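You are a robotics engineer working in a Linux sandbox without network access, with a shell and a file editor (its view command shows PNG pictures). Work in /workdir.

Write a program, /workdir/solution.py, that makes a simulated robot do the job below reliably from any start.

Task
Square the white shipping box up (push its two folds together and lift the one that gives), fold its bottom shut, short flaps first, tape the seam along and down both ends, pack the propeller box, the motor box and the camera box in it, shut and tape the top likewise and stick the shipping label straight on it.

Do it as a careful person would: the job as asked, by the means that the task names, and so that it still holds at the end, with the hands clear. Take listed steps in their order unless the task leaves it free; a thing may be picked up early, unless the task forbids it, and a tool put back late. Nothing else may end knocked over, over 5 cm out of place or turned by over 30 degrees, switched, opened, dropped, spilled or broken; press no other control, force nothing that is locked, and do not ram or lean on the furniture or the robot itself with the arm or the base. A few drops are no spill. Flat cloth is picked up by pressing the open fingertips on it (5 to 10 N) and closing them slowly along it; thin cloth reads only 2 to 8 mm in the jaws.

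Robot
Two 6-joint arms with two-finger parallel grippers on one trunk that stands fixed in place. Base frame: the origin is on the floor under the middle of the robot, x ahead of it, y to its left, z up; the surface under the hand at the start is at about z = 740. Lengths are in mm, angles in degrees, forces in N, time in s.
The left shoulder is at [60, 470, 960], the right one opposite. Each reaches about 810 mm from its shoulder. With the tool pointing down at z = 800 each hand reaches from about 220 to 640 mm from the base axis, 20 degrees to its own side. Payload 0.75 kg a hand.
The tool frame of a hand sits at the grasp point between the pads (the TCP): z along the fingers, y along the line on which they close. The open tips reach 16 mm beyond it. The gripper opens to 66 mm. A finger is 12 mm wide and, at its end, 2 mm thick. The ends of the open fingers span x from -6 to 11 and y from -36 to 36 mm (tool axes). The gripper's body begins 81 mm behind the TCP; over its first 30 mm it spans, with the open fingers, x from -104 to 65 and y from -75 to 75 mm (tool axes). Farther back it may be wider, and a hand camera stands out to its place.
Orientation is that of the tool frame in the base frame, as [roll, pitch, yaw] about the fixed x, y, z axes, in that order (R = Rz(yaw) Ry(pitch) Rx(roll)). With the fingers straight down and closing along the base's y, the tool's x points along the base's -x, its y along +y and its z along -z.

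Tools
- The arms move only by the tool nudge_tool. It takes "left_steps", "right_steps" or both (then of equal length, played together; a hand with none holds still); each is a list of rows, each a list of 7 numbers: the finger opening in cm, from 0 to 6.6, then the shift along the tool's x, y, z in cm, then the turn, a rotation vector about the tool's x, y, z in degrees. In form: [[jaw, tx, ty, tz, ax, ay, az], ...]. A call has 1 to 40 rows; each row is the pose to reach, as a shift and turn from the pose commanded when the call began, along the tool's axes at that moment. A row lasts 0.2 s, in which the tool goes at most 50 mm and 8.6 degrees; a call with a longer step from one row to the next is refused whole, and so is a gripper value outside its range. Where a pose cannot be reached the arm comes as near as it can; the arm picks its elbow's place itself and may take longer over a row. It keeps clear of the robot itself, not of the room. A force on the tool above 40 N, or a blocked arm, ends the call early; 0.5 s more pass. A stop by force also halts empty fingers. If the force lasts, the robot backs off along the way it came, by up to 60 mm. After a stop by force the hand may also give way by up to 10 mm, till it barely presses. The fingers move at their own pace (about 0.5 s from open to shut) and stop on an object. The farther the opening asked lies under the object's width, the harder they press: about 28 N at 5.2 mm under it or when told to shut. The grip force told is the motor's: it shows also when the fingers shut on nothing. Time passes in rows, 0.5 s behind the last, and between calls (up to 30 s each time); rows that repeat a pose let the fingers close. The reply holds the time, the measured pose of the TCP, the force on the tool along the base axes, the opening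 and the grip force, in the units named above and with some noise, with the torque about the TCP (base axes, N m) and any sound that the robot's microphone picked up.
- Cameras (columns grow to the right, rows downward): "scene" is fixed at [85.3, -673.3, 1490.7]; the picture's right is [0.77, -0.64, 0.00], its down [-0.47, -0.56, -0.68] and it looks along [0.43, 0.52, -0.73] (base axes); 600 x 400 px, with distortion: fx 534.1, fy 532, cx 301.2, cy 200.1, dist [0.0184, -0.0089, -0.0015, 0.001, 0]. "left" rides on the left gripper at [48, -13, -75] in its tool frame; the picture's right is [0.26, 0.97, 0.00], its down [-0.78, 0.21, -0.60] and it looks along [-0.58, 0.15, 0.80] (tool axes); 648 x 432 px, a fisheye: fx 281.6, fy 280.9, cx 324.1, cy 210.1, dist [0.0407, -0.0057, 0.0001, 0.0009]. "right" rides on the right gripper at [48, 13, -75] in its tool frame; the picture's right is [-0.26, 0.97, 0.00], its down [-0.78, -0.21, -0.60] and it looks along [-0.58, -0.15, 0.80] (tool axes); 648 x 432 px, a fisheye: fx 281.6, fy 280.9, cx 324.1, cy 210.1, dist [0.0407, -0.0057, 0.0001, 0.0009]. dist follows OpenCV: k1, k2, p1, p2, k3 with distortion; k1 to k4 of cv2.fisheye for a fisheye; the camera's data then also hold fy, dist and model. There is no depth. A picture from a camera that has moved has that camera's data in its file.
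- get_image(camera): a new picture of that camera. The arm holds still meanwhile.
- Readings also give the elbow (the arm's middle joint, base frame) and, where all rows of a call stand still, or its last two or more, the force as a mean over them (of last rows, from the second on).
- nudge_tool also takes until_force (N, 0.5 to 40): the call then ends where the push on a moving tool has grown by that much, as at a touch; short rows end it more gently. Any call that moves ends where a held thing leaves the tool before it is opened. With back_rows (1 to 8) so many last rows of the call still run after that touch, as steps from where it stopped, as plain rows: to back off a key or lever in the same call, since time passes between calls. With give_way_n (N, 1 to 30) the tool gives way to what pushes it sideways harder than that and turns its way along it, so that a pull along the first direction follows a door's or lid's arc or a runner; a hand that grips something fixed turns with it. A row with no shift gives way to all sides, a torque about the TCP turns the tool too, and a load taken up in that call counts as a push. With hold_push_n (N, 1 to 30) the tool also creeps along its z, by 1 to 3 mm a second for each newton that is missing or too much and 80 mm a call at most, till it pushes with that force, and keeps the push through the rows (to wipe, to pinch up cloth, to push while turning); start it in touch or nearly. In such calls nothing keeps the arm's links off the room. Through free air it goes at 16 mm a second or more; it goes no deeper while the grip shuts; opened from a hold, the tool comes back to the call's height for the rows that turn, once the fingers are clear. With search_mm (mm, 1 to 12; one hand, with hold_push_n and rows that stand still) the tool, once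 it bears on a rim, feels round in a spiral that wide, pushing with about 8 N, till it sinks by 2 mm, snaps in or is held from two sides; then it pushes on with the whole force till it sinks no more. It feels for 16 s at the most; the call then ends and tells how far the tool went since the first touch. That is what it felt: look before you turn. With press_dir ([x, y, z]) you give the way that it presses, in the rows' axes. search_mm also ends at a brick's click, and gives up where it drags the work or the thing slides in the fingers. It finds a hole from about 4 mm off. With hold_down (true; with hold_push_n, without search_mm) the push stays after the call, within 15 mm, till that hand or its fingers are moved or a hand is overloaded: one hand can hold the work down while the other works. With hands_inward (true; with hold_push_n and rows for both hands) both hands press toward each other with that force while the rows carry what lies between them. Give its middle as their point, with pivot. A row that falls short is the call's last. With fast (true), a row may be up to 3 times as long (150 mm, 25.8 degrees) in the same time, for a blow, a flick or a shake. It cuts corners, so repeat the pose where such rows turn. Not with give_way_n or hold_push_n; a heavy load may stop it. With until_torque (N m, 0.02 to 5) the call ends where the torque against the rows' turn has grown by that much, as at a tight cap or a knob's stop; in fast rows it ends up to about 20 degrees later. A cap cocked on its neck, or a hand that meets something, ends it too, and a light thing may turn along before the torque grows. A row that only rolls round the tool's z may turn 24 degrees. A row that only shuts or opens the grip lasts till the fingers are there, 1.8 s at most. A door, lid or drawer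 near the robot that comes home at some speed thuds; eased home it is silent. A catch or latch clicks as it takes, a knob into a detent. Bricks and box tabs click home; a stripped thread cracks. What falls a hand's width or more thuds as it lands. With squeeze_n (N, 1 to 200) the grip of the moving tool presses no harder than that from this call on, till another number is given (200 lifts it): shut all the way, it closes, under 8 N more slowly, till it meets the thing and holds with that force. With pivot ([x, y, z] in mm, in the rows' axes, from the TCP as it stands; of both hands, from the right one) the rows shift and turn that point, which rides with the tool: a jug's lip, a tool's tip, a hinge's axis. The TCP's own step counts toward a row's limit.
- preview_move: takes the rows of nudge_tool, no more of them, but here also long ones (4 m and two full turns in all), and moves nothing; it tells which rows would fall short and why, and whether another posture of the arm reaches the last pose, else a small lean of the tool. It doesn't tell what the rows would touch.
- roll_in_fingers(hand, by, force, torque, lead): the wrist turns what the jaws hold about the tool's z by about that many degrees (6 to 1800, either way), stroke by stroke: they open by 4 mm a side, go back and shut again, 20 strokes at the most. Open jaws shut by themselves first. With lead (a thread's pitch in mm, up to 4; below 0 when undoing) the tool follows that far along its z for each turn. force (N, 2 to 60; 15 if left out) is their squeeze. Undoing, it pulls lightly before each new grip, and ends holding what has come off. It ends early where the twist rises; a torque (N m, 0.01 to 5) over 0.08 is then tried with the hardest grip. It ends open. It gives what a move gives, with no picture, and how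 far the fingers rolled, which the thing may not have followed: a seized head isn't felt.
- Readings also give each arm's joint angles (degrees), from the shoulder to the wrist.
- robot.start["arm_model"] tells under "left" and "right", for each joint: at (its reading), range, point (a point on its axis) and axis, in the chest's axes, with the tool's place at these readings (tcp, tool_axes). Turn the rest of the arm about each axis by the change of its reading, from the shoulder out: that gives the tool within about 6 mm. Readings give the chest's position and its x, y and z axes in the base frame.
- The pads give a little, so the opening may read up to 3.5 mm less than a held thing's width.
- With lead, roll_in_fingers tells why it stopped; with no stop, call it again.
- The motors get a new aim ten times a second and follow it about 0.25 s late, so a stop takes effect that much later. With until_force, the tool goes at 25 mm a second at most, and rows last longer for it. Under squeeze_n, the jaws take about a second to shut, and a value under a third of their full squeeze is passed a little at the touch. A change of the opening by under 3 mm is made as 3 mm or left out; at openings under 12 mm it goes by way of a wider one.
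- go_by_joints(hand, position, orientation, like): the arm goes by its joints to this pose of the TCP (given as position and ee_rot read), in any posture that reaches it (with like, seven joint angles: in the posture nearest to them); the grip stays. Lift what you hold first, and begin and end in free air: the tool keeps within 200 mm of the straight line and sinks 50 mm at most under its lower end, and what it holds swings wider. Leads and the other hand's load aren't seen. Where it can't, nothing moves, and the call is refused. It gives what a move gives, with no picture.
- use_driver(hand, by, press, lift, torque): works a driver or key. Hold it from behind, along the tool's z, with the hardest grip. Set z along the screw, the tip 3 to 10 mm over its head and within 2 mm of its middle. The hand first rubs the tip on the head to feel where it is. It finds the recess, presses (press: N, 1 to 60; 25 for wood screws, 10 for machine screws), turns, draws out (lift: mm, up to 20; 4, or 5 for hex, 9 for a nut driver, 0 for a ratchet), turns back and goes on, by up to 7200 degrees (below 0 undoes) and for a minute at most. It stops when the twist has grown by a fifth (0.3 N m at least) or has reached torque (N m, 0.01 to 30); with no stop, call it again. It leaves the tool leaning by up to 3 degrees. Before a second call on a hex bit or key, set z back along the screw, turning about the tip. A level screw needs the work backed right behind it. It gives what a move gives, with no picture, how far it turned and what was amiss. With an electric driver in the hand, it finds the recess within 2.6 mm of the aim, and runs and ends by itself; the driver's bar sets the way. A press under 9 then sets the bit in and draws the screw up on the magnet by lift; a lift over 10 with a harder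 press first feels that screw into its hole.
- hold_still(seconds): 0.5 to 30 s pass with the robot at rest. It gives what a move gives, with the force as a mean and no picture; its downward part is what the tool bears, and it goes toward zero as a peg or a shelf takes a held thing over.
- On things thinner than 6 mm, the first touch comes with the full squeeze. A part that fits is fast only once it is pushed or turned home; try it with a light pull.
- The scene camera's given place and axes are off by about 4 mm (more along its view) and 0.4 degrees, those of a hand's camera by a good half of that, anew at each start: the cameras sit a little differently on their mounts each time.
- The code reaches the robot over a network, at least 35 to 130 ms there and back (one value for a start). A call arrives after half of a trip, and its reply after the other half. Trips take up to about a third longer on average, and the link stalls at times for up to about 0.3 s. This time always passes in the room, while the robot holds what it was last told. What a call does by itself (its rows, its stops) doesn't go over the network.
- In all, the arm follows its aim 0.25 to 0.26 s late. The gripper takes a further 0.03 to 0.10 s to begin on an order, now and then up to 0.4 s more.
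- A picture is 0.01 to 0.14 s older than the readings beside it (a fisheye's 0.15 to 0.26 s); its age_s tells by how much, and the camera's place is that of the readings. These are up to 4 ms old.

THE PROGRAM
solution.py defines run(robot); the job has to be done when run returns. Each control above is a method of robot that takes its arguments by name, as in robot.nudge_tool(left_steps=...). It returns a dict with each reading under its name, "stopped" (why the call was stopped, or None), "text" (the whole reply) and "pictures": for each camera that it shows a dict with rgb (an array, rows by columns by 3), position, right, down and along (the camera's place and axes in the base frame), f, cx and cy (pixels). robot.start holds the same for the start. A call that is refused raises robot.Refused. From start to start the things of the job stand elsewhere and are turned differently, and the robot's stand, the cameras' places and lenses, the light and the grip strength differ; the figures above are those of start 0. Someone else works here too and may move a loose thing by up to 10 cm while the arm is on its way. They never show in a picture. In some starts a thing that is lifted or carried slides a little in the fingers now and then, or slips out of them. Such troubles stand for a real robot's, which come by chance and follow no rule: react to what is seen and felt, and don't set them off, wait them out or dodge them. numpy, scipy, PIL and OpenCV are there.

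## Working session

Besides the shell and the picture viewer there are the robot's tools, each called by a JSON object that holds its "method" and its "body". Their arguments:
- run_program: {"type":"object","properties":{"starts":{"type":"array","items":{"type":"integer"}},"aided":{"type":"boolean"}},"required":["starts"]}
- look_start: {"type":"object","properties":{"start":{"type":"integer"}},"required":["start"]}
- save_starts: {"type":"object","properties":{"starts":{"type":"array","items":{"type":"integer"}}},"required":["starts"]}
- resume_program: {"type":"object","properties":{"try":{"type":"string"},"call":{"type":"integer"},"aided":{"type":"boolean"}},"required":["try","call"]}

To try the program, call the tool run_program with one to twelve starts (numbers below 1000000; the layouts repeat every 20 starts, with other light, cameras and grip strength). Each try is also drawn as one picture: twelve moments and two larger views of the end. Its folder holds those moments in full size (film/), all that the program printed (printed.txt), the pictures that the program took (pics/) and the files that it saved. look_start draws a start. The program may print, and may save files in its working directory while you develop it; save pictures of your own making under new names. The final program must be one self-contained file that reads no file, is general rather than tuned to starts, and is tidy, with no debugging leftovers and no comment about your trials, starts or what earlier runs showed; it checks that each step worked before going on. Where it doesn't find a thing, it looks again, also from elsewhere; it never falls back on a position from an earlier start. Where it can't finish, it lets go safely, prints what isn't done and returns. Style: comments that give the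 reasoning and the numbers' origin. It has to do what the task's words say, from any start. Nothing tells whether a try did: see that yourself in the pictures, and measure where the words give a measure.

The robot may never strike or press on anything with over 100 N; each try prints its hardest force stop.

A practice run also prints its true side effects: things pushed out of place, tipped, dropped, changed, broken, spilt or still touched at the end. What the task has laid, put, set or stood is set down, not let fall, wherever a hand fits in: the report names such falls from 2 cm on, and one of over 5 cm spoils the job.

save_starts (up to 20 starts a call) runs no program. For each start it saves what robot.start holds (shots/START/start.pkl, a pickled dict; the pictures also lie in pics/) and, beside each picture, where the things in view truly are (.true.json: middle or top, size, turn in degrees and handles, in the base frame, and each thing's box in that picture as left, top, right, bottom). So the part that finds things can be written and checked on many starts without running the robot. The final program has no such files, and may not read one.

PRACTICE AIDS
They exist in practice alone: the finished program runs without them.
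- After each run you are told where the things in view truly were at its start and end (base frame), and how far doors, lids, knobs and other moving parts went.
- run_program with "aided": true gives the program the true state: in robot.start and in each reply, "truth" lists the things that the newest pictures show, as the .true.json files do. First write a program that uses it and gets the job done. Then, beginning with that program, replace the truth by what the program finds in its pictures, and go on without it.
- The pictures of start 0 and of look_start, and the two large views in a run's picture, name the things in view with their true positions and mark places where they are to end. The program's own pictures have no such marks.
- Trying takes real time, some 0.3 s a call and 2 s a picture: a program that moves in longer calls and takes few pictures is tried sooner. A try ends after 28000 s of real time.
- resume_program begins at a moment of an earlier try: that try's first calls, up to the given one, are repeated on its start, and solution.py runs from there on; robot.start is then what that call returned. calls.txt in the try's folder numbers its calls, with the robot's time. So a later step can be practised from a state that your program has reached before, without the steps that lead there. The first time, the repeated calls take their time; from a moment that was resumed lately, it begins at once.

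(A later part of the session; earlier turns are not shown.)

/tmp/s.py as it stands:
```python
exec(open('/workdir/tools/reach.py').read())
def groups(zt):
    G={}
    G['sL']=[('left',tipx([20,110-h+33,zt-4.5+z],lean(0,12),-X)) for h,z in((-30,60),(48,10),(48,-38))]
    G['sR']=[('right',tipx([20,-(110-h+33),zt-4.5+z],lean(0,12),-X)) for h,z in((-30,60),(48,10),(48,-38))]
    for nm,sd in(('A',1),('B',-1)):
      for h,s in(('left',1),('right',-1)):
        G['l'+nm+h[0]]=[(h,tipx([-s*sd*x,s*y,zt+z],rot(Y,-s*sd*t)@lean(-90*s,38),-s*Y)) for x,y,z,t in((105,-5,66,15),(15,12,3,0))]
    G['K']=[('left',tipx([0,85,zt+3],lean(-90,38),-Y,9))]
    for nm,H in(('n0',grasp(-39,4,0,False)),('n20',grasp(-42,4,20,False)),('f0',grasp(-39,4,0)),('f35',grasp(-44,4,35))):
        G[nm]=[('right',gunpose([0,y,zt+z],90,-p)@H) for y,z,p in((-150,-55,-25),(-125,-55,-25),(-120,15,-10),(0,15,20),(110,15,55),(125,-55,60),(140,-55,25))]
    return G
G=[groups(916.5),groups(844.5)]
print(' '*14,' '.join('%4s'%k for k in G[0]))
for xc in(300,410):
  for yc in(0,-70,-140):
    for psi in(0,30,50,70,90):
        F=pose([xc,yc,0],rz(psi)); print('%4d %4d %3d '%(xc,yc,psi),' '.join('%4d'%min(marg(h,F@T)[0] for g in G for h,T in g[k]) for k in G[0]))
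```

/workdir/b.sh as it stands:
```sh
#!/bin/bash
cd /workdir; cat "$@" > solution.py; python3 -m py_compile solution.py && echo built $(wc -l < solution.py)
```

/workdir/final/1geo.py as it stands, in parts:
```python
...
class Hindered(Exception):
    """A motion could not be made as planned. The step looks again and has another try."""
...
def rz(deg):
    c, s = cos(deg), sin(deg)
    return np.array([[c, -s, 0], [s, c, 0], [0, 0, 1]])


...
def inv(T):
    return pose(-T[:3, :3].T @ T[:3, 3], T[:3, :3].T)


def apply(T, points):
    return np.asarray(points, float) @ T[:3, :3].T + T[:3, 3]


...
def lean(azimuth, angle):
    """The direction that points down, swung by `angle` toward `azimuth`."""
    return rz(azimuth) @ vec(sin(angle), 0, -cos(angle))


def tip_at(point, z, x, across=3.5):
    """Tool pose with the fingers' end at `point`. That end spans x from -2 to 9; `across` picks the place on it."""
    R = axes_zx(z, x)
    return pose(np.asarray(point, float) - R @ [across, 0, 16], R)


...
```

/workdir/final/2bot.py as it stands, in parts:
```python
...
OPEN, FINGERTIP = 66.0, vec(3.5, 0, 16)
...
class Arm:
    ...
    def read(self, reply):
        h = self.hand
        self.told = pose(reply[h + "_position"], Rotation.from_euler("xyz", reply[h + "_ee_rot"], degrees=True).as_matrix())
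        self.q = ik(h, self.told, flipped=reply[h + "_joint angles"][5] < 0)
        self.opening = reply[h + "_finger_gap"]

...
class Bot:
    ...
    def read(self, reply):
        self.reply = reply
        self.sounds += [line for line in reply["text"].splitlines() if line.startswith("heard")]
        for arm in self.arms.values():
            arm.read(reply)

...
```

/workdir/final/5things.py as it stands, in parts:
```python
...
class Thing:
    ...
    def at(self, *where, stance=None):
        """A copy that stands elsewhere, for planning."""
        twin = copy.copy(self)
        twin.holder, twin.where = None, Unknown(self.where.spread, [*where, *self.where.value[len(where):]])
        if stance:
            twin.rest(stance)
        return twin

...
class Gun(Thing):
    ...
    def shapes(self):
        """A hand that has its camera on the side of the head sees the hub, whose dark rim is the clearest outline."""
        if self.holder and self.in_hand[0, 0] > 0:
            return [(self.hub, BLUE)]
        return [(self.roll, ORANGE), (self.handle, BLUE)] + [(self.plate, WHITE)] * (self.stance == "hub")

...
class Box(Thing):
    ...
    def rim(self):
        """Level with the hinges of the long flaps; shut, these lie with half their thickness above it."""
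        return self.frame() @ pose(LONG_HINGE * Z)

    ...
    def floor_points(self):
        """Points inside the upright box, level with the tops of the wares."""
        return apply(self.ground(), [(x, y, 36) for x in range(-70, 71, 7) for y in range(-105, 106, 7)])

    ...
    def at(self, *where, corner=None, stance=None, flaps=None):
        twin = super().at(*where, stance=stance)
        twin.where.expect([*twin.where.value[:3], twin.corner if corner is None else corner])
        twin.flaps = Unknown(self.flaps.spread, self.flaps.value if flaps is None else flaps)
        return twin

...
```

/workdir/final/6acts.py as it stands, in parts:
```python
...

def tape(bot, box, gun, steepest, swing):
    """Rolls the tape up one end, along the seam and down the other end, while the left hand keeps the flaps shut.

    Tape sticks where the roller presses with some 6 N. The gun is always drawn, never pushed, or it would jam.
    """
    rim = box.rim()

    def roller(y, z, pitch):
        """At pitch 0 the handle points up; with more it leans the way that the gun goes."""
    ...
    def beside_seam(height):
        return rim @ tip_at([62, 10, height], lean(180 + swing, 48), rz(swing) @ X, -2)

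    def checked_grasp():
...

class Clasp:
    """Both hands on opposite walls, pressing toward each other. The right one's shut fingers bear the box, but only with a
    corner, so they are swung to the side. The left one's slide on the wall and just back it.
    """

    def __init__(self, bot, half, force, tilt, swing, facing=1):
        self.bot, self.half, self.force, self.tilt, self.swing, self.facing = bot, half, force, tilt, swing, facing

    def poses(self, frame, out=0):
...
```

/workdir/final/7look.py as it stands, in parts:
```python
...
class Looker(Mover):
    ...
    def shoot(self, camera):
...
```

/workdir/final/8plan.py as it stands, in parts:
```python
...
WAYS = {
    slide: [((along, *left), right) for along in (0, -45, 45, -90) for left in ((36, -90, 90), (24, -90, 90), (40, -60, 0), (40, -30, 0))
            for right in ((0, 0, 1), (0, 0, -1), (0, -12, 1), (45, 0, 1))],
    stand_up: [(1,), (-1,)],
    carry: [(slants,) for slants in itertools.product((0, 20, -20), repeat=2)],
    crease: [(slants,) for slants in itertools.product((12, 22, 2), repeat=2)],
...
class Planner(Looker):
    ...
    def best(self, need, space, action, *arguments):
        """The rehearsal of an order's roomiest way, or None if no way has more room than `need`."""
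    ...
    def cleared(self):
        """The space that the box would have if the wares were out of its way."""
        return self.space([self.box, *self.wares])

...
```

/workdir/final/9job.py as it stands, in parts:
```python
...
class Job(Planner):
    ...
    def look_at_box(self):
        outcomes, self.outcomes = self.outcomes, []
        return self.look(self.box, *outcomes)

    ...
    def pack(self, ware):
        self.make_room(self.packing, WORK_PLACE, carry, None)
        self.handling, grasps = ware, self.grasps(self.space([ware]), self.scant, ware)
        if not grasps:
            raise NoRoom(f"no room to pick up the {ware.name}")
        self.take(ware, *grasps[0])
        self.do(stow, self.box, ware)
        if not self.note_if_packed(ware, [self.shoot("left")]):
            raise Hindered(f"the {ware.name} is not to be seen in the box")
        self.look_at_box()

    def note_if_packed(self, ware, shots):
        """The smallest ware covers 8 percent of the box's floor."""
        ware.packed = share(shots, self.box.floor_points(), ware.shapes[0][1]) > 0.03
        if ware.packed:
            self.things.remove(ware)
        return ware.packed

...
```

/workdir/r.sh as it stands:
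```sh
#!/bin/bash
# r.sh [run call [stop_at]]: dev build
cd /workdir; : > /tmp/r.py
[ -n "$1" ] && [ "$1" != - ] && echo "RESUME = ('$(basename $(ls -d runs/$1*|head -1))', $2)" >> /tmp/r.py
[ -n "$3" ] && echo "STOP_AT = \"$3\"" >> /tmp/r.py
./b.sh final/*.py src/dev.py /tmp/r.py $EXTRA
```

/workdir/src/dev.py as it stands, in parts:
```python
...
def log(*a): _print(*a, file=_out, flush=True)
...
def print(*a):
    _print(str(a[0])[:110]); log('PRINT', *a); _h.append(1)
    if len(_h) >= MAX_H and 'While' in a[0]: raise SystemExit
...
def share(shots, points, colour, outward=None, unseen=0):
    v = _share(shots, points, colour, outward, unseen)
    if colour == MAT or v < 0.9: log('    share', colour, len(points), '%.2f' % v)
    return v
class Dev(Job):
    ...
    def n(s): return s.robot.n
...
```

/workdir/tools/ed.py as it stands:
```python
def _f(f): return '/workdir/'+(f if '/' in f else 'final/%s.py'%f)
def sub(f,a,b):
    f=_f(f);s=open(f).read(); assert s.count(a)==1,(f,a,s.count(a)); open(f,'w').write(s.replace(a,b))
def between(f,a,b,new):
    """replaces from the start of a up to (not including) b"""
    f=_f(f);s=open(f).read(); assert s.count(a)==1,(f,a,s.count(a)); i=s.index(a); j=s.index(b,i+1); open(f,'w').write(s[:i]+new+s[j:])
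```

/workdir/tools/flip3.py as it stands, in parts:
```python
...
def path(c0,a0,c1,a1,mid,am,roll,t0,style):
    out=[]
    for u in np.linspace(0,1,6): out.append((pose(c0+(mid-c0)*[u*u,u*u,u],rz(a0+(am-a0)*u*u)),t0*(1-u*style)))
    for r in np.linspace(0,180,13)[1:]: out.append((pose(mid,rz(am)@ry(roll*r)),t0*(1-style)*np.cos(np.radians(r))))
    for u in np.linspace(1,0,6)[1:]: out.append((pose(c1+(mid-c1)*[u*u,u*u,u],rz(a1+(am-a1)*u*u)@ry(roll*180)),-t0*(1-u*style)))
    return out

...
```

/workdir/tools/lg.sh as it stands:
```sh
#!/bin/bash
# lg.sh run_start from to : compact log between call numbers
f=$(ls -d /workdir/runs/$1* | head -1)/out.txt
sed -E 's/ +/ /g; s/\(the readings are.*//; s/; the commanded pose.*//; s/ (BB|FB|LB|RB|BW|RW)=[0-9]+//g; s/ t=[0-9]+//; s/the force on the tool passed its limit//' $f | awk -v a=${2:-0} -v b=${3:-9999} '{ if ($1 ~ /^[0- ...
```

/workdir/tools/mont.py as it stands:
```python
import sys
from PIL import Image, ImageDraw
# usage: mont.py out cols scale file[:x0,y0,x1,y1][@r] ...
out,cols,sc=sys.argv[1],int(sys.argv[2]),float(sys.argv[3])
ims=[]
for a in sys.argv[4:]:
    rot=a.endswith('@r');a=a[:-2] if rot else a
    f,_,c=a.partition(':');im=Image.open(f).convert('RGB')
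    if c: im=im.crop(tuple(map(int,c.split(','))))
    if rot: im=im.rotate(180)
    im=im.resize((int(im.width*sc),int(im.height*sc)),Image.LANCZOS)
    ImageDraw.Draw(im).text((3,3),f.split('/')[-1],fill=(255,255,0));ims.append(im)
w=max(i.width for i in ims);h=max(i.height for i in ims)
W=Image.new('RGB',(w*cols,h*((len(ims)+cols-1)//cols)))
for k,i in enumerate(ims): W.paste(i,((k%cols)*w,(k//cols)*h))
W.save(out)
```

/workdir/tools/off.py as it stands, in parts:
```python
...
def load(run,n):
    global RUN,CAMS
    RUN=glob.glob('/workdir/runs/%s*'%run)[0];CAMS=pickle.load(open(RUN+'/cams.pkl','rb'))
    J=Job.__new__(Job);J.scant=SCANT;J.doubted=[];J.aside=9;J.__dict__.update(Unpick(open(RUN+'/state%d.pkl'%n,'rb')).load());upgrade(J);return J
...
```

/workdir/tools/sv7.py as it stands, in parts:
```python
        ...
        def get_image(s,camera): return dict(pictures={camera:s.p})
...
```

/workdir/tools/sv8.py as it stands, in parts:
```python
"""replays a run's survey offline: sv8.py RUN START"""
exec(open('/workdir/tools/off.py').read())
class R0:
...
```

View /workdir/v/m.png

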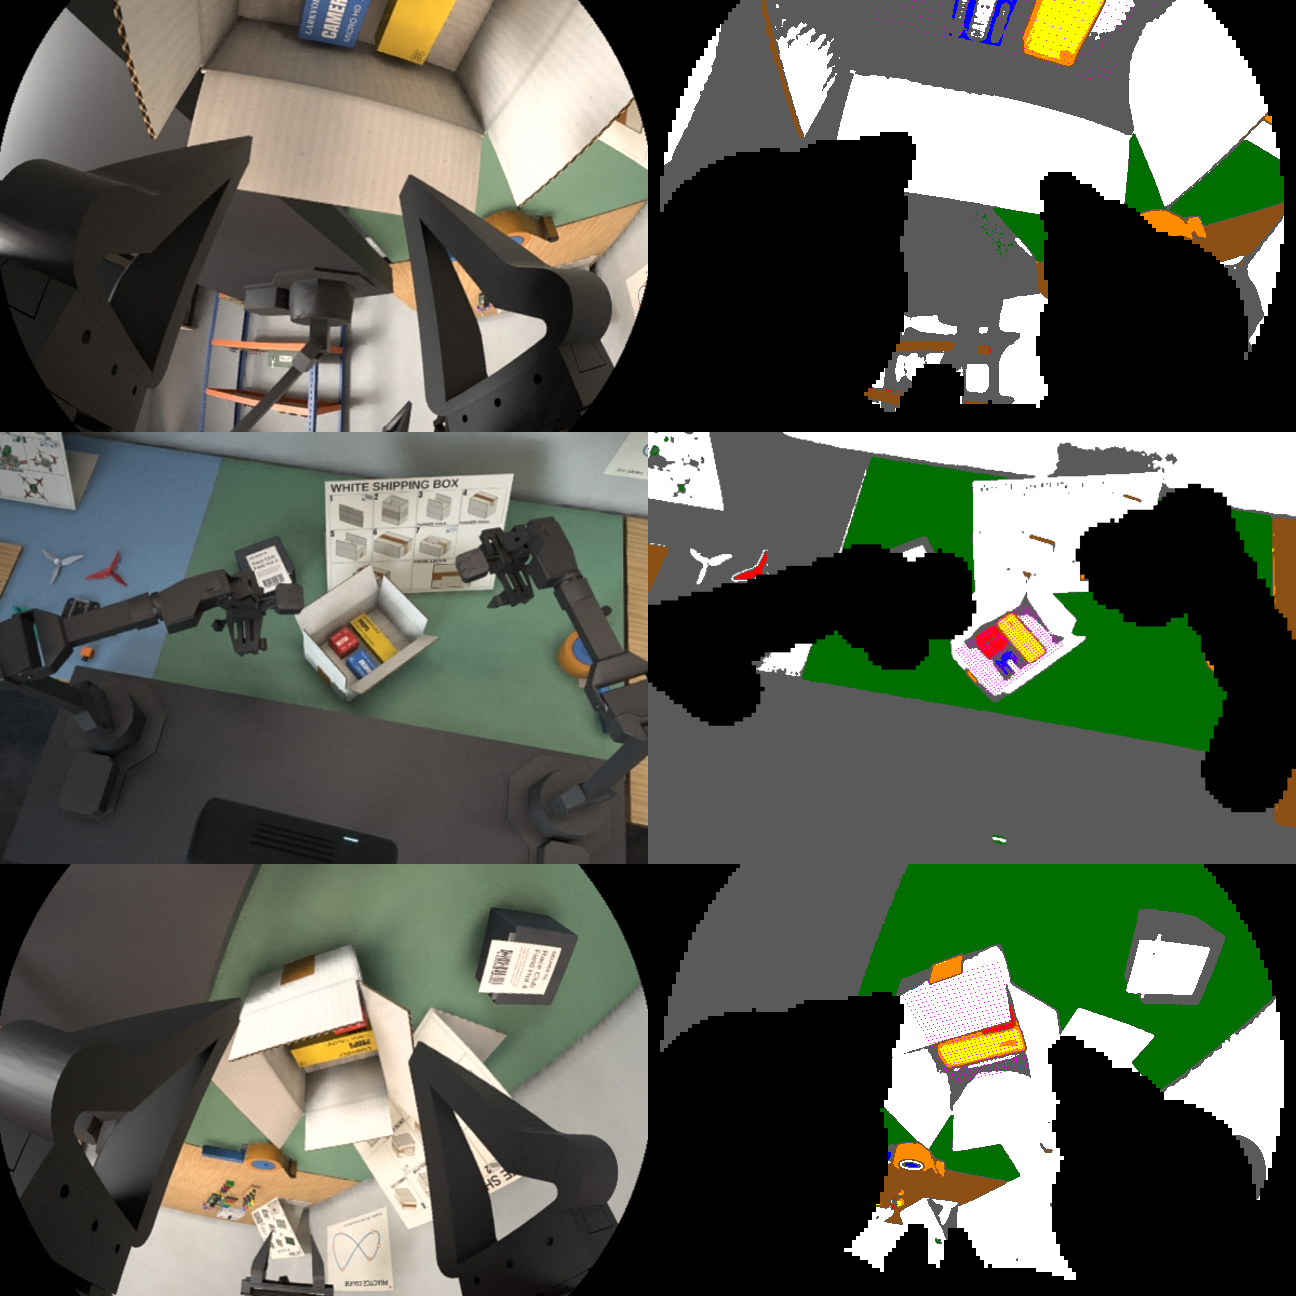

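```bash
cd /workdir; python3 - <<'E'
exec(open('/workdir/tools/ed.py').read())
sub('9job','''        if not self.note_if_packed(ware, [self.shoot("left")]):
            raise Hindered(f"the {ware.name} is not to be seen in the box")
        self.look_at_box()
''','''        if not self.note_if_packed(ware, [self.shoot("left"), *self.look_at_box()]):
            raise Hindered(f"the {ware.name} is not to be seen in the box")
''')
sub('9job','''        """The smallest ware covers 8 percent of the box's floor."""
        ware.packed = share(shots, self.box.floor_points(), ware.shapes[0][1]) > 0.03
''','''        """The smallest ware covers 8 percent of the box's floor; lettering and shade take up to half of that."""
        ware.packed = share(shots, self.box.floor_points(), ware.colour) > 0.02
''')
E
cat > /tmp/w.py <<'E'

_do, _move = Dev.do, Dev.move
def do_(s, action, thing, *a, **k):
    s.watching = action.__name__ == 'tape'
    try: _do(s, action, thing, *a, **k)
    finally: s.watching = False
def move_(s, **k):
    r = _move(s, **k)
    if getattr(s, 'watching', False):
        a = s.arms['right']; l = s.arms['left']; B = inv(s.box.rim()); at = lambda T: apply(B @ T @ s.gun.in_hand, s.gun.tip)
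        extra = ''
        if 'left' in k or at(a.goal)[1] > 80:
            s.shoot('scene'); t = s.robot.truth.get('white shipping box'); extra = 'box %s %s' % (apply(B, t['centre']), t['tilt']) if t else ''
        log('    w', s.n(), 'goal', at(a.goal).round()[1:], 'at', at(a.pose), 'R', (B[:3,:3] @ s.reply['right_force']).round(), 'Ltip', apply(B @ l.pose, FINGERTIP), 'L', (B[:3,:3] @ s.reply['left_force']).round(), len(s.robot.heard), extra); s.robot.heard = []
    return r
Dev.do, Dev.move = do_, move_
E
EXTRA=/tmp/w.py ./r.sh 175_start141 303 "turn the box over"
```

```text
built 2703
```

{"method": "resume_program", "body": {"try": "175_start141", "call": 303, "aided": true}}

```text
start 141: the program ran to its end; ended at 744 s after 107 calls; force stops 0; side effects: none; picture: runs/176_start141/film.png
truly, at the start (base frame, mm): white shipping box middle [346.0, -149.0, 742.0], turned -60.0 degrees; propeller box middle [339.0, 127.0, 755.0], turned -83.0 degrees; white shipping box inside top [308.0, -171.0, 818.0], turned -60.0 degrees; motor box middle [257.0, 23.0, 760.0], turned 11.0 degrees; camera box middle [233.0, 169.0, 757.0], turned -110.0 degrees; shipping label middle [504.0, 105.0, 815.0], turned -96.0 degrees; white shipping box left wall middle [329.0, -119.0, 748.0], turned to 2.0 degrees (shut 90.0, open 0.0); white shipping box left bottom flap middle [255.0, -161.0, 748.0], turned to 0.0 degrees (shut 90.0, open 0.0); white shipping box front bottom flap middle [269.0, -193.0, 742.0], turned to 0.0 degrees (shut 90.0, open 0.0); white shipping box left top flap middle [403.0, -77.0, 748.0], turned to 0.0 degrees (shut 90.0, open 0.0); white shipping box front top flap middle [424.0, -106.0, 742.0], turned to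 0.0 degrees (shut 90.0, open 0.0); white shipping box back wall middle [420.0, -280.0, 751.0], turned to 178.0 degrees (shut 90.0, open 0.0); white shipping box back bottom flap middle [343.0, -324.0, 751.0], turned to 0.0 degrees (shut 90.0, open 0.0); white shipping box back top flap middle [498.0, -236.0, 751.0], turned to 0.0 degrees (shut 90.0, open 0.0); white shipping box right bottom flap middle [364.0, -352.0, 744.0], turned to -0.0 degrees (shut 90.0, open 0.0); label feeder middle [530.0, 102.0, 777.0], turned -96.0 degrees
truly, at the end (base frame, mm): white shipping box middle [352.0, -106.0, 866.0], turned -33.0 degrees; propeller box middle [317.0, 280.0, 755.0], turned 0.0 degrees; white shipping box inside top [394.0, -42.0, 911.0], turned -33.0 degrees; motor box middle [434.0, 280.0, 760.0], turned -180.0 degrees; camera box middle [319.0, 198.0, 757.0], turned 80.0 degrees; shipping label middle [504.0, 105.0, 815.0], turned -96.0 degrees; white shipping box right bottom flap middle [460.0, -83.0, 913.0], turned to 89.9 degrees (shut 90.0, open 0.0); white shipping box left bottom flap middle [335.0, -5.0, 913.0], turned to 89.9 degrees (shut 90.0, open 0.0); white shipping box left wall middle [304.0, 17.0, 866.0], turned to 87.4 degrees (shut 90.0, open 0.0); white shipping box right wall middle [491.0, -105.0, 866.0], turned to 87.4 degrees (shut 90.0, open 0.0); leaflet middle [733.0, -315.0, 873.0], turned -90.0 degrees; white shipping box front bottom flap middle [373.0, -74.0, 917.0], turned to 90.2 degrees (shut 90.0, open 0.0); white shipping box back bottom flap middle [421.0, -13.0, 917.0], turned to 90.2 degrees (shut 90.0, open 0.0); white shipping box left top flap middle [304.0, 17.0, 782.0], turned to 0.3 degrees (shut 90.0, open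 0.0); white shipping box right top flap middle [491.0, -105.0, 782.0], turned to -0.0 degrees (shut 90.0, open 0.0); white shipping box back wall middle [442.0, 19.0, 866.0], turned to 92.6 degrees (shut 90.0, open 0.0)
truly, parts that move: white shipping box left wall turns from 90 (shut) to 0 (open) degrees: 2 at the start, 2 to 131.7 on the way, 87.4 at the end; white shipping box left bottom flap turns from 90 (shut) to 0 (open) degrees: 0 at the start, -1.2 to 154.9 on the way, 89.9 at the end; white shipping box front bottom flap turns from 90 (shut) to 0 (open) degrees: 0 at the start, -1.5 to 90.3 on the way, 90.2 at the end; white shipping box left top flap turns from 90 (shut) to 0 (open) degrees: 0 at the start, 0 to 0.3 on the way, 0.3 at the end; white shipping box front top flap turns from 90 (shut) to 0 (open) degrees: 0 at the start, -1.4 to 2.2 on the way, 0.5 at the end; white shipping box back wall turns from 90 (shut) to 0 (open) degrees: 178 at the start, 48.3 to 178 on the way, 92.6 at the end; white shipping box back bottom flap turns from 90 (shut) to 0 (open) degrees: 0 at the start, -1.9 to 90.3 on the way, 90.2 at the end; white shipping box back top flap turns from 90 (shut) to 0 (open) degrees: 0 at the start, -0.9 to 2.3 on the way, 0.7 at the end
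```

```bash
cd /workdir; W=190 tools/lg.sh 176_start141 | head -60
```

```text
STEP 303 tape the bottom cpu=0
 303 pick tape g room 27 ()
 316 tape shippi room 22 (66, 0)
 w 323 goal [-469. -112.] at [-525.3 -471.3 -110. ] R [ 0. -6. -8.] Ltip [ 1.1 91.3 58.8] L [-1. -1. 5.] 0 box [-74. -1.2 -50. ] 90
 w 327 goal [-469. -112.] at [-525.3 -472. -108.8] R [ 0. -7. -7.] Ltip [ 0.9 88.6 20. ] L [-0. 0. 12.] 0 box [-75.4 -0.9 -50. ] 90
 w 329 goal [-469. -112.] at [-525.5 -472.4 -108.1] R [ 1. -6. -7.] Ltip [-2.5 88.2 4.9] L [-1. 4. 26.] 0 box [-79.3 -2.3 -50. ] 90
 w 333 goal [-150. -42.] at [ -3. -149.3 -44.3] R [-11. 7. -7.] Ltip [-2.7 88. 5. ] L [-2. 5. 23.] 0 
 w 339 goal [-132. -42.] at [ 2.1 -134.2 -41.7] R [ 16. -11. -1.] Ltip [-2.6 87.9 4.9] L [ 0. 5. 23.] 0 
 w 340 goal [-121. -42.] at [ 3.1 -121.8 -40.9] R [ 13. -13. -2.] Ltip [-2.8 87.9 4.9] L [-0. 7. 23.] 1 
 w 341 goal [-117. -42.] at [ 3. -118. -42.3] R [ 12. -14. -3.] Ltip [-2.7 88. 4.9] L [-0. 6. 24.] 0 
 w 342 goal [-117. 0.] at [ 6.2 -110.4 11.3] R [ 3. -5. -8.] Ltip [-2.7 88. 5. ] L [ 0. 6. 22.] 1 
 w 343 goal [-120. 16.] at [ 6.1 -104.8 16.9] R [18. -6. 2.] Ltip [-2.7 87.8 5. ] L [ 1. 7. 21.] 0 
 w 344 goal [-110. 16.] at [ 3.8 -104. 14.3] R [17. -4. 3.] Ltip [-2.7 87.8 5. ] L [ 1. 5. 22.] 0 
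 w 345 goal [-105. 12.] at [ 4.2 -100. 14. ] R [12. -4. 6.] Ltip [-2.7 87.7 4.9] L [ 0. 4. 22.] 0 
 w 346 goal [-62. 12.] at [ 4.1 -56. 14. ] R [13. -3. 4.] Ltip [-2.6 87.7 4.9] L [-1. 6. 23.] 1 
 w 348 goal [-62. 12.] at [ 4.1 -54.6 14.3] R [11. -1. 4.] Ltip [-0.6 87.3 26.5] L [-0. 0. -6.] 0 box [-77.9 -2.5 -50. ] 90
 w 350 goal [-62. 12.] at [ 3.4 -54.1 14. ] R [ 9. -0. 2.] Ltip [64.9 9.1 37.8] L [-0. 18. -2.] 0 box [-77.9 -2.5 -50. ] 90
 w 352 goal [-62. 12.] at [ 2.9 -53.9 13.9] R [ 8. -2. 2.] Ltip [62.7 7.3 5.5] L [ -1. -13. 22.] 0 box [-77.9 -2.5 -50. ] 90
 w 354 goal [85. 11.] at [ 2.2 91. 13.9] R [-11. -7. -2.] Ltip [63.1 7.5 5.4] L [-1. -8. 22.] 1 box [-77.9 -2.5 -50. ] 90
 w 356 goal [104. 8.] at [ 0.6 107.1 10.3] R [-10. -11. -1.] Ltip [63.5 7.4 5.5] L [ 0. -4. 22.] 1 box [-77.1 -2. -50. ] 90
 w 358 goal [108. 8.] at [ 0.9 108.2 10.4] R [-12. -10. -1.] Ltip [63.5 7.4 5.5] L [-0. -4. 20.] 0 box [-77.1 -2. -50. ] 90
 w 360 goal [112. 8.] at [ 1.3 110.9 9.9] R [-12. -12. -1.] Ltip [63.5 7.4 5.5] L [ 0. -5. 22.] 0 box [-77.1 -2. -50. ] 90
 w 362 goal [116. 8.] at [ -0.4 116. 9.8] R [-11. -12. -1.] Ltip [63.5 7.4 5.5] L [ 0. -4. 21.] 0 box [-77.1 -2. -50. ] 90
 w 364 goal [120. 8.] at [ -2.9 130.3 -5.1] R [-14. -12. -7.] Ltip [63.6 7.3 5.6] L [-0. -3. 21.] 0 box [-77.1 -2. -50. ] 90
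 w 366 goal [132. -2.] at [ 0.8 134.4 -3.7] R [-13. -14. -5.] Ltip [63.7 7.4 5.6] L [ 0. -3. 20.] 0 box [-77.1 -2. -50. ] 90
 w 368 goal [121. -2.] at [ 1.3 126.1 -4.7] R [11. 17. -5.] Ltip [63.7 7.4 5.5] L [ 0. -3. 20.] 1 box [-77.1 -2. -50. ] 90
 w 370 goal [121. -2.] at [ 0.9 125. -4.2] R [-3. 3. -1.] Ltip [63.7 7.3 5.5] L [-0. -2. 21.] 0 box [-77.1 -2. -50. ] 90
 w 372 goal [121. -48.] at [ 0.7 124.7 -55.6] R [ 1. 9. -0.] Ltip [63.8 7.4 5.5] L [ 0. -2. 20.] 1 box [-76.5 -2.8 -50. ] 90
 w 374 goal [132. -48.] at [ 0.6 134.4 -50.9] R [-13. -13. -3.] Ltip [63.8 7.4 5.6] L [-1. -1. 20.] 0 box [-76.5 -2.8 -50. ] 90
 w 376 goal [130. -20.] at [ 1.4 132.9 -22.8] R [ 1. 0. -10.] Ltip [63.9 7.3 5.6] L [-0. -1. 20.] 0 box [-76.5 -2.8 -50. ] 90
 w 378 goal [134. 30.] at [ 1.6 137.5 29. ] R [ 2. 1. -9.] Ltip [64. 7.3 5.6] L [-1. -1. 20.] 0 box [-76.5 -2.8 -50. ] 90
 w 380 goal [134. 110.] at [ -0.2 136.1 109.5] R [-16. -9. -16.] Ltip [64. 7.2 5.6] L [-0. -1. 20.] 1 box [-76.5 -2.8 -50. ] 90
 w 382 goal [134. 110.] at [ 0.3 136.4 109.3] R [-16. -7. -15.] Ltip [65.5 10.2 35.3] L [ 1. -1. -5.] 0 box [-77.1 -2. -50. ] 90
 382 put tape g room 27 ()
 400 look on flaps [392.3 -42.2 57. 87.5] fl [90. 90. 90. 89.] met 0.75 | off [-4.2 1.2 -0.5] yaw -33.0 tilt 90 LW=87
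 tape ###########.... ###########+... ##################################### facing 0.67 -0.48
STEP 410 turn the box over cpu=5
END 410 cpu=5
```

```bash
cd /workdir; sed -n '345,360p' runs/175_start141/calls.txt | cut -c1-200; cat > solution.py <<'E'
def run(robot):
    print({k: v for k, v in robot.start.items() if k.endswith(("position", "force", "gap"))})
    for c in ("scene", "left", "right"):
        r = robot.get_image(camera=c)
    print([(t["name"], t["centre"], t.get("yaw"), t.get("tilt")) for t in r["truth"] if t["name"] in ("white shipping box", "blue tape gun")])
E
```

```text
345 643.2 s nudge_tool
346 647.2 s nudge_tool
347 649.1 s nudge_tool
348 655.4 s nudge_tool
349 659.8 s nudge_tool
350 660.9 s nudge_tool
351 661.9 s nudge_tool
352 663.0 s nudge_tool
353 664.0 s nudge_tool
354 665.1 s nudge_tool
355 668.2 s nudge_tool
356 669.6 s nudge_tool
357 671.5 s nudge_tool
358 673.0 s nudge_tool
359 678.3 s nudge_tool
360 681.2 s nudge_tool
```

{"method": "resume_program", "body": {"try": "175_start141", "call": 355, "aided": true}}

```text
start 141: the program ran to its end; ended at 669 s after 3 calls; force stops 0; side effects: parcel back is still touched; parcel gun is still touched; picture: runs/177_start141/film.png
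truly, at the start (base frame, mm): white shipping box middle [346.0, -149.0, 742.0], turned -60.0 degrees; propeller box middle [339.0, 127.0, 755.0], turned -83.0 degrees; white shipping box inside top [308.0, -171.0, 818.0], turned -60.0 degrees; motor box middle [257.0, 23.0, 760.0], turned 11.0 degrees; camera box middle [233.0, 169.0, 757.0], turned -110.0 degrees; shipping label middle [504.0, 105.0, 815.0], turned -96.0 degrees; white shipping box left wall middle [329.0, -119.0, 748.0], turned to 2.0 degrees (shut 90.0, open 0.0); white shipping box left bottom flap middle [255.0, -161.0, 748.0], turned to 0.0 degrees (shut 90.0, open 0.0); white shipping box front bottom flap middle [269.0, -193.0, 742.0], turned to 0.0 degrees (shut 90.0, open 0.0); white shipping box left top flap middle [403.0, -77.0, 748.0], turned to 0.0 degrees (shut 90.0, open 0.0); white shipping box front top flap middle [424.0, -106.0, 742.0], turned to 0.0 degrees (shut 90.0, open 0.0); white shipping box back wall middle [420.0, -280.0, 751.0], turned to 178.0 degrees (shut 90.0, open 0.0); white shipping box back bottom flap middle [343.0, -324.0, 751.0], turned to 0.0 degrees (shut 90.0, open 0.0); white shipping box back top flap middle [498.0, -236.0, 751.0], turned to 0.0 degrees (shut 90.0, open 0.0); white shipping box right bottom flap middle [364.0, -352.0, 744.0], turned to -0.0 degrees (shut 90.0, open 0.0); label feeder middle [530.0, 102.0, 777.0], turned -96.0 degrees
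truly, at the end (base frame, mm): white shipping box middle [348.0, -113.0, 866.0], turned -33.0 degrees; propeller box middle [317.0, 280.0, 755.0], turned 0.0 degrees; white shipping box inside top [390.0, -48.0, 911.0], turned -33.0 degrees; motor box middle [434.0, 280.0, 760.0], turned -180.0 degrees; camera box middle [319.0, 198.0, 757.0], turned 80.0 degrees; shipping label middle [504.0, 105.0, 815.0], turned -96.0 degrees; white shipping box back bottom flap middle [416.0, -20.0, 917.0], turned to 90.3 degrees (shut 90.0, open 0.0); white shipping box back wall middle [437.0, 12.0, 866.0], turned to 92.6 degrees (shut 90.0, open 0.0); blue tape gun middle [198.0, 89.0, 1019.0], turned -34.0 degrees; white shipping box left bottom flap middle [330.0, -11.0, 913.0], turned to 90.0 degrees (shut 90.0, open 0.0); white shipping box right bottom flap middle [455.0, -89.0, 913.0], turned to 90.0 degrees (shut 90.0, open 0.0); white shipping box front bottom flap middle [369.0, -81.0, 917.0], turned to 90.3 degrees (shut 90.0, open 0.0); white shipping box left wall middle [299.0, 11.0, 866.0], turned to 87.4 degrees (shut 90.0, open 0.0); white shipping box back top flap middle [439.0, 15.0, 778.0], turned to -4.5 degrees (shut 90.0, open 0.0); white shipping box right wall middle [486.0, -111.0, 866.0], turned to 87.4 degrees (shut 90.0, open 0.0); label feeder middle [530.0, 102.0, 777.0], turned -96.0 degrees
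truly, parts that move: white shipping box left wall turns from 90 (shut) to 0 (open) degrees: 2 at the start, 2 to 87.4 on the way, 87.4 at the end; white shipping box left bottom flap turns from 90 (shut) to 0 (open) degrees: 0 at the start, 0 to 90 on the way, 90 at the end; white shipping box front bottom flap turns from 90 (shut) to 0 (open) degrees: 0 at the start, 0 to 90.3 on the way, 90.3 at the end; white shipping box left top flap turns from 90 (shut) to 0 (open) degrees: 0 at the start, 0 to 0.3 on the way, 0.3 at the end; white shipping box front top flap turns from 90 (shut) to 0 (open) degrees: 0 at the start, -1 to 2.8 on the way, 1.4 at the end; white shipping box back wall turns from 90 (shut) to 0 (open) degrees: 178 at the start, 92.6 to 178 on the way, 92.6 at the end; white shipping box back bottom flap turns from 90 (shut) to 0 (open) degrees: 0 at the start, 0 to 90.3 on the way, 90.3 at the end; white shipping box back top flap turns from 90 (shut) to 0 (open) degrees: 0 at the start, -4.5 to 1.9 on the way, -4.5 at the end
{'left_position': [436.5, 28.6, 940.8], 'left_force': [-0.5, 2.1, 19.5], 'left_finger_gap': 30.2, 'left_grip_force': 0.1, 'right_position': [141.2, 122.7, 1024.9], 'right_force': [4.4, -19.1, -4.5], 'right_finger_gap': 21.6, 'right_grip_force': 32.9, 'chest position': [-0.2, 0.1, 960.0]}
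[('white shipping box', [348.0, -113.0, 866.0], -33.0, 90), ('blue tape gun', [198.0, 89.0, 1019.0], -34.0, 90)]
```

```bash
cd /workdir; rm -f v/m.png; ls runs/177_start141/pics/; python3 tools/mont.py v/m.png 3 0.8 $(ls runs/177_start141/pics/*.png | tail -3)
```

```text
406_scene.json
406_scene.png
407_left.json
407_left.png
408_right.json
408_right.png
```

View /workdir/v/m.png

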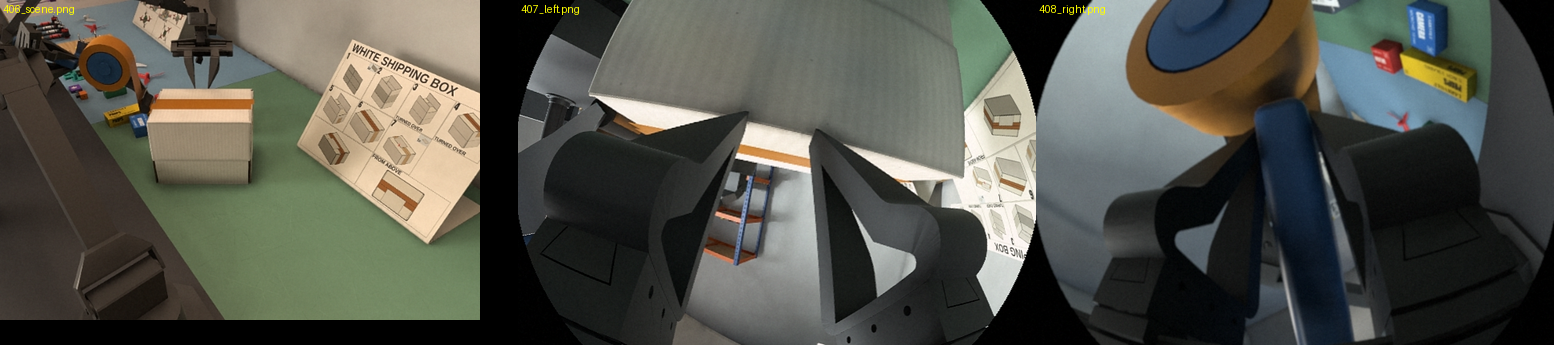

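```bash
cd /workdir; cat > /tmp/fl.py <<'E'
exec(open('/workdir/tools/off.py').read())
import re
src=open('/workdir/final/6acts.py').read();src=src[src.index('def tape('):src.index('class Clasp')]
fs=[]
for x in (62,56,52,48):
    g=dict(globals());exec(src.replace('[62, 10, height]','[%d, 10, height]'%x),g);WAYS[g['tape']]=WAYS[tape];fs.append(g['tape'])
for d in sorted(glob.glob('/workdir/runs/17[25]_*')):
    txt=open(d+'/out.txt').read();out=[]
    for what in ('bottom','top'):
        m=re.findall(r'STEP (\d+) tape the '+what,txt)
        J=load(os.path.basename(d),int(m[-1]))
        for f in fs:
            b=J.best(-30,J.cleared(),f,J.box,J.gun);out.append(b and round(b.room))
    print(os.path.basename(d),out[:4],out[4:])
E
python3 /tmp/fl.py
```

```text
172_start130 [26, 26, 26, 26] [16, 16, 16, 16]
172_start131 [26, 26, 26, 26] [19, 19, 19, 19]
172_start132 [22, 22, 22, 22] [18, 18, 18, 18]
172_start133 [22, 22, 22, 22] [19, 19, 19, 19]
172_start134 [17, 17, 17, 17] [19, 19, 19, 19]
172_start135 [25, 25, 25, 25] [13, 13, 13, 13]
172_start136 [17, 17, 17, 17] [16, 16, 16, 16]
172_start137 [22, 22, 22, 22] [17, 17, 17, 17]
172_start138 [24, 25, 25, 25] [18, 18, 18, 18]
172_start139 [18, 18, 18, 18] [19, 19, 19, 19]
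175_start140 [20, 20, 20, 20] [17, 17, 17, 17]
175_start141 [29, 28, 24, 20] [18, 19, 19, 19]
175_start142 [15, 15, 15, 15] [14, 14, 14, 14]
175_start143 [25, 26, 26, 26] [19, 19, 19, 19]
175_start144 [23, 23, 24, 24] [19, 19, 19, 19]
175_start145 [20, 20, 20, 21] [19, 19, 19, 19]
175_start146 [24, 24, 24, 24] [17, 17, 17, 17]
175_start147 [26, 26, 26, 26] [19, 19, 19, 19]
175_start148 [23, 23, 23, 23] [16, 16, 16, 16]
175_start149 [26, 26, 26, 26] [18, 18, 18, 18]
```

```bash
cd /workdir; python3 - <<'E'
exec(open('/workdir/tools/ed.py').read())
sub('6acts','''        return rim @ tip_at([62, 10, height], lean(180 + swing, 48), rz(swing) @ X, -2)
''','''        """Midway between the gun's side and the lid's edge."""
        return rim @ tip_at([52, 10, height], lean(180 + swing, 48), rz(swing) @ X, -2)
''')
E
EXTRA="" ./r.sh
```

```text
built 2686
```

{"method": "run_program", "body": {"starts": [161,150,151,152,153,154,155,156,157,158,159,160], "aided": true}}

```text
start 161: the program ran to its end; ended at 1451 s after 836 calls; force stops 1, the hardest at 40 N; side effects: none; picture: runs/178_start161/film.png
truly, at the start (base frame, mm): white shipping box middle [346.0, -149.0, 742.0], turned -60.0 degrees; propeller box middle [339.0, 127.0, 755.0], turned -83.0 degrees; white shipping box inside top [307.0, -171.0, 818.0], turned -60.0 degrees; motor box middle [257.0, 23.0, 760.0], turned 11.0 degrees; camera box middle [233.0, 169.0, 757.0], turned -111.0 degrees; shipping label middle [504.0, 105.0, 815.0], turned -96.0 degrees; label feeder middle [530.0, 102.0, 777.0], turned -96.0 degrees; white shipping box left wall middle [329.0, -119.0, 748.0], turned to 2.0 degrees (shut 90.0, open 0.0); white shipping box left top flap middle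 [403.0, -77.0, 748.0], turned to 0.0 degrees (shut 90.0, open 0.0); white shipping box left bottom flap middle [255.0, -161.0, 748.0], turned to 0.0 degrees (shut 90.0, open 0.0); white shipping box front bottom flap middle [269.0, -193.0, 742.0], turned to 0.0 degrees (shut 90.0, open 0.0); white shipping box front top flap middle [424.0, -106.0, 742.0], turned to 0.0 degrees (shut 90.0, open 0.0); white shipping box back wall middle [420.0, -280.0, 751.0], turned to 178.0 degrees (shut 90.0, open 0.0); white shipping box back bottom flap middle [343.0, -324.0, 751.0], turned to 0.0 degrees (shut 90.0, open 0.0); white shipping box back top flap middle [497.0, -236.0, 751.0], turned to 0.0 degrees (shut 90.0, open 0.0); white shipping box right wall middle [438.0, -311.0, 744.0], turned to 2.0 degrees (shut 90.0, open 0.0)
truly, at the end (base frame, mm): white shipping box middle [322.0, -153.0, 793.0], turned 126.0 degrees; shipping label middle [410.0, -87.0, 845.0], turned -144.0 degrees; green clip-in battery middle [330.0, 447.0, 754.0], turned -90.0 degrees; nose camera middle [232.0, 480.0, 750.0], turned -90.0 degrees; blue tape gun middle [385.0, -486.0, 769.0], turned 15.0 degrees; purple flight controller middle [230.0, 550.0, 745.0], turned -90.0 degrees; top plate middle [333.0, 540.0, 747.0], turned -90.0 degrees; red trainer propeller middle [481.0, 500.0, 750.0], turned 0.0 degrees; white shipping box left top flap middle [425.0, -166.0, 839.0], turned to 90.9 degrees (shut 90.0, open 0.0); white shipping box front top flap middle [354.0, -131.0, 843.0], turned to 90.1 degrees (shut 90.0, open 0.0); speed controller deck middle [275.0, 660.0, 752.0], turned -90.0 degrees; white shipping box left wall middle [448.0, -196.0, 793.0], turned to 87.4 degrees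 (shut 90.0, open 0.0)
truly, parts that move: white shipping box left wall turns from 90 (shut) to 0 (open) degrees: 2 at the start, 2 to 131.4 on the way, 87.4 at the end; white shipping box left top flap turns from 90 (shut) to 0 (open) degrees: 0 at the start, -1 to 154.3 on the way, 90.9 at the end; white shipping box left bottom flap turns from 90 (shut) to 0 (open) degrees: 0 at the start, -0.6 to 154.8 on the way, 89.7 at the end; white shipping box front bottom flap turns from 90 (shut) to 0 (open) degrees: 0 at the start, 0 to 90.5 on the way, 89.9 at the end; white shipping box front top flap turns from 90 (shut) to 0 (open) degrees: 0 at the start, -67.8 to 90.4 on the way, 90.1 at the end; white shipping box back wall turns from 90 (shut) to 0 (open) degrees: 178 at the start, 48.6 to 178 on the way, 92.6 at the end; white shipping box back bottom flap turns from 90 (shut) to 0 (open) degrees: 0 at the start, -1.7 to 90.5 on the way, 90 at the end; white shipping box back top flap turns from 90 (shut) to 0 (open) degrees: 0 at the start, -64.8 to 90.4 on the way, 90.1 at the end
While trying to lay the tape gun ready: the tape gun has left the fingers.
While trying to pack the propeller box: the propeller box seems to have been moved.
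The box is packed, taped and labelled.

start 150: the program ran to its end; ended at 1325 s after 764 calls; force stops 1, the hardest at 40 N; side effects: none; picture: runs/178_start150/film.png
truly, at the start (base frame, mm): white shipping box middle [383.0, -180.0, 742.0], turned -90.0 degrees; propeller box middle [393.0, 55.0, 755.0], turned -88.0 degrees; white shipping box inside top [338.0, -180.0, 818.0], turned -90.0 degrees; motor box middle [300.0, 5.0, 760.0], turned -86.0 degrees; camera box middle [284.0, 125.0, 757.0], turned -41.0 degrees; shipping label middle [515.0, 85.0, 815.0], turned -90.0 degrees; white shipping box left wall middle [383.0, -145.0, 748.0], turned to 2.0 degrees (shut 90.0, open 0.0); white shipping box front bottom flap middle [294.0, -180.0, 742.0], turned to 0.0 degrees (shut 90.0, open 0.0); white shipping box left bottom flap middle [298.0, -145.0, 748.0], turned to 0.0 degrees (shut 90.0, open 0.0); white shipping box back wall middle [383.0, -330.0, 751.0], turned to 178.0 degrees (shut 90.0, open 0.0); white shipping box back bottom flap middle [294.0, -330.0, 751.0], turned to 0.0 degrees (shut 90.0, open 0.0); label feeder middle [541.0, 85.0, 777.0], turned -90.0 degrees; white shipping box left top flap middle [468.0, -145.0, 748.0], turned to 0.0 degrees (shut 90.0, open 0.0); white shipping box front top flap middle [472.0, -180.0, 742.0], turned to 0.0 degrees (shut 90.0, open 0.0); white shipping box back top flap middle [472.0, -330.0, 751.0], turned to 0.0 degrees (shut 90.0, open 0.0); blue tape gun middle [419.0, -566.0, 769.0], turned 10.0 degrees
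truly, at the end (base frame, mm): white shipping box middle [335.0, -163.0, 792.0], turned 139.0 degrees; shipping label middle [405.0, -77.0, 845.0], turned -129.0 degrees; nose camera middle [282.0, 480.0, 750.0], turned -90.0 degrees; green clip-in battery middle [380.0, 447.0, 754.0], turned -90.0 degrees; blue tape gun middle [419.0, -563.0, 769.0], turned 10.0 degrees; purple flight controller middle [280.0, 550.0, 745.0], turned -90.0 degrees; top plate middle [383.0, 540.0, 747.0], turned -90.0 degrees; white shipping box front top flap middle [360.0, -134.0, 843.0], turned to 90.2 degrees (shut 90.0, open 0.0); white shipping box left top flap middle [438.0, -152.0, 839.0], turned to 90.7 degrees (shut 90.0, open 0.0); speed controller deck middle [325.0, 660.0, 752.0], turned -90.0 degrees; red trainer propeller middle [531.0, 500.0, 750.0], turned 0.0 degrees
truly, parts that move: white shipping box left wall turns from 90 (shut) to 0 (open) degrees: 2 at the start, 2 to 131.1 on the way, 87.4 at the end; white shipping box front bottom flap turns from 90 (shut) to 0 (open) degrees: 0 at the start, -1.5 to 90.5 on the way, 90 at the end; white shipping box left bottom flap turns from 90 (shut) to 0 (open) degrees: 0 at the start, -1 to 154 on the way, 89.7 at the end; white shipping box back wall turns from 90 (shut) to 0 (open) degrees: 178 at the start, 48.9 to 178 on the way, 92.6 at the end; white shipping box back bottom flap turns from 90 (shut) to 0 (open) degrees: 0 at the start, -1.5 to 90.5 on the way, 90 at the end; white shipping box left top flap turns from 90 (shut) to 0 (open) degrees: 0 at the start, -0.2 to 153.5 on the way, 90.7 at the end; white shipping box front top flap turns from 90 (shut) to 0 (open) degrees: 0 at the start, -65.9 to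 90.4 on the way, 90.2 at the end; white shipping box back top flap turns from 90 (shut) to 0 (open) degrees: 0 at the start, -64.4 to 90.3 on the way, 90.2 at the end
The box is packed, taped and labelled.

start 151: the program ran to its end; ended at 1368 s after 819 calls; force stops 0; side effects: none; picture: runs/178_start151/film.png
truly, at the start (base frame, mm): white shipping box middle [384.0, -74.0, 742.0], turned -92.0 degrees; propeller box middle [470.0, 111.0, 755.0], turned -1.0 degrees; white shipping box inside top [340.0, -72.0, 818.0], turned -92.0 degrees; motor box middle [461.0, 289.0, 760.0], turned -112.0 degrees; camera box middle [367.0, 239.0, 757.0], turned 75.0 degrees; shipping label middle [556.0, 244.0, 815.0], turned -102.0 degrees; white shipping box left wall middle [386.0, -38.0, 748.0], turned to 2.0 degrees (shut 90.0, open 0.0); white shipping box left bottom flap middle [301.0, -35.0, 748.0], turned to 0.0 degrees (shut 90.0, open 0.0); white shipping box front bottom flap middle [296.0, -70.0, 742.0], turned to 0.0 degrees (shut 90.0, open 0.0); white shipping box left top flap middle [471.0, -42.0, 748.0], turned to 0.0 degrees (shut 90.0, open 0.0); white shipping box front top flap middle [473.0, -77.0, 742.0], turned to 0.0 degrees (shut 90.0, open 0.0); white shipping box back wall middle [378.0, -223.0, 751.0], turned to 178.0 degrees (shut 90.0, open 0.0); white shipping box back bottom flap middle [289.0, -220.0, 751.0], turned to 0.0 degrees (shut 90.0, open 0.0); white shipping box back top flap middle [467.0, -227.0, 751.0], turned to 0.0 degrees (shut 90.0, open 0.0); label feeder middle [582.0, 239.0, 777.0], turned -102.0 degrees; green clip-in battery middle [430.0, 547.0, 754.0], turned -90.0 degrees
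truly, at the end (base frame, mm): white shipping box middle [334.0, -158.0, 793.0], turned 137.0 degrees; shipping label middle [411.0, -83.0, 845.0], turned -133.0 degrees; nose camera middle [332.0, 580.0, 750.0], turned -90.0 degrees; green clip-in battery middle [430.0, 547.0, 754.0], turned -90.0 degrees; white shipping box front top flap middle [360.0, -130.0, 843.0], turned to 90.2 degrees (shut 90.0, open 0.0); purple flight controller middle [330.0, 650.0, 745.0], turned -90.0 degrees; white shipping box left top flap middle [439.0, -151.0, 839.0], turned to 89.9 degrees (shut 90.0, open 0.0); blue tape gun middle [555.0, -450.0, 769.0], turned 3.0 degrees
truly, parts that move: white shipping box left wall turns from 90 (shut) to 0 (open) degrees: 2 at the start, 2 to 131.5 on the way, 88.8 at the end; white shipping box left bottom flap turns from 90 (shut) to 0 (open) degrees: 0 at the start, -1.3 to 154.5 on the way, 89.7 at the end; white shipping box front bottom flap turns from 90 (shut) to 0 (open) degrees: 0 at the start, -1.5 to 90.3 on the way, 90 at the end; white shipping box left top flap turns from 90 (shut) to 0 (open) degrees: 0 at the start, -0.3 to 152.1 on the way, 89.9 at the end; white shipping box front top flap turns from 90 (shut) to 0 (open) degrees: 0 at the start, -66.2 to 90.3 on the way, 90.2 at the end; white shipping box back wall turns from 90 (shut) to 0 (open) degrees: 178 at the start, 48.5 to 178 on the way, 91.2 at the end; white shipping box back bottom flap turns from 90 (shut) to 0 (open) degrees: 0 at the start, -1.5 to 90.3 on the way, 90 at the end; white shipping box back top flap turns from 90 (shut) to 0 (open) degrees: 0 at the start, -62.2 to 90.3 on the way, 90.2 at the end
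While trying to pack the motor box: the motor box has left the fingers.
The box is packed, taped and labelled.

start 152: the program ran to its end; ended at 1351 s after 803 calls; force stops 0; side effects: none; picture: runs/178_start152/film.png
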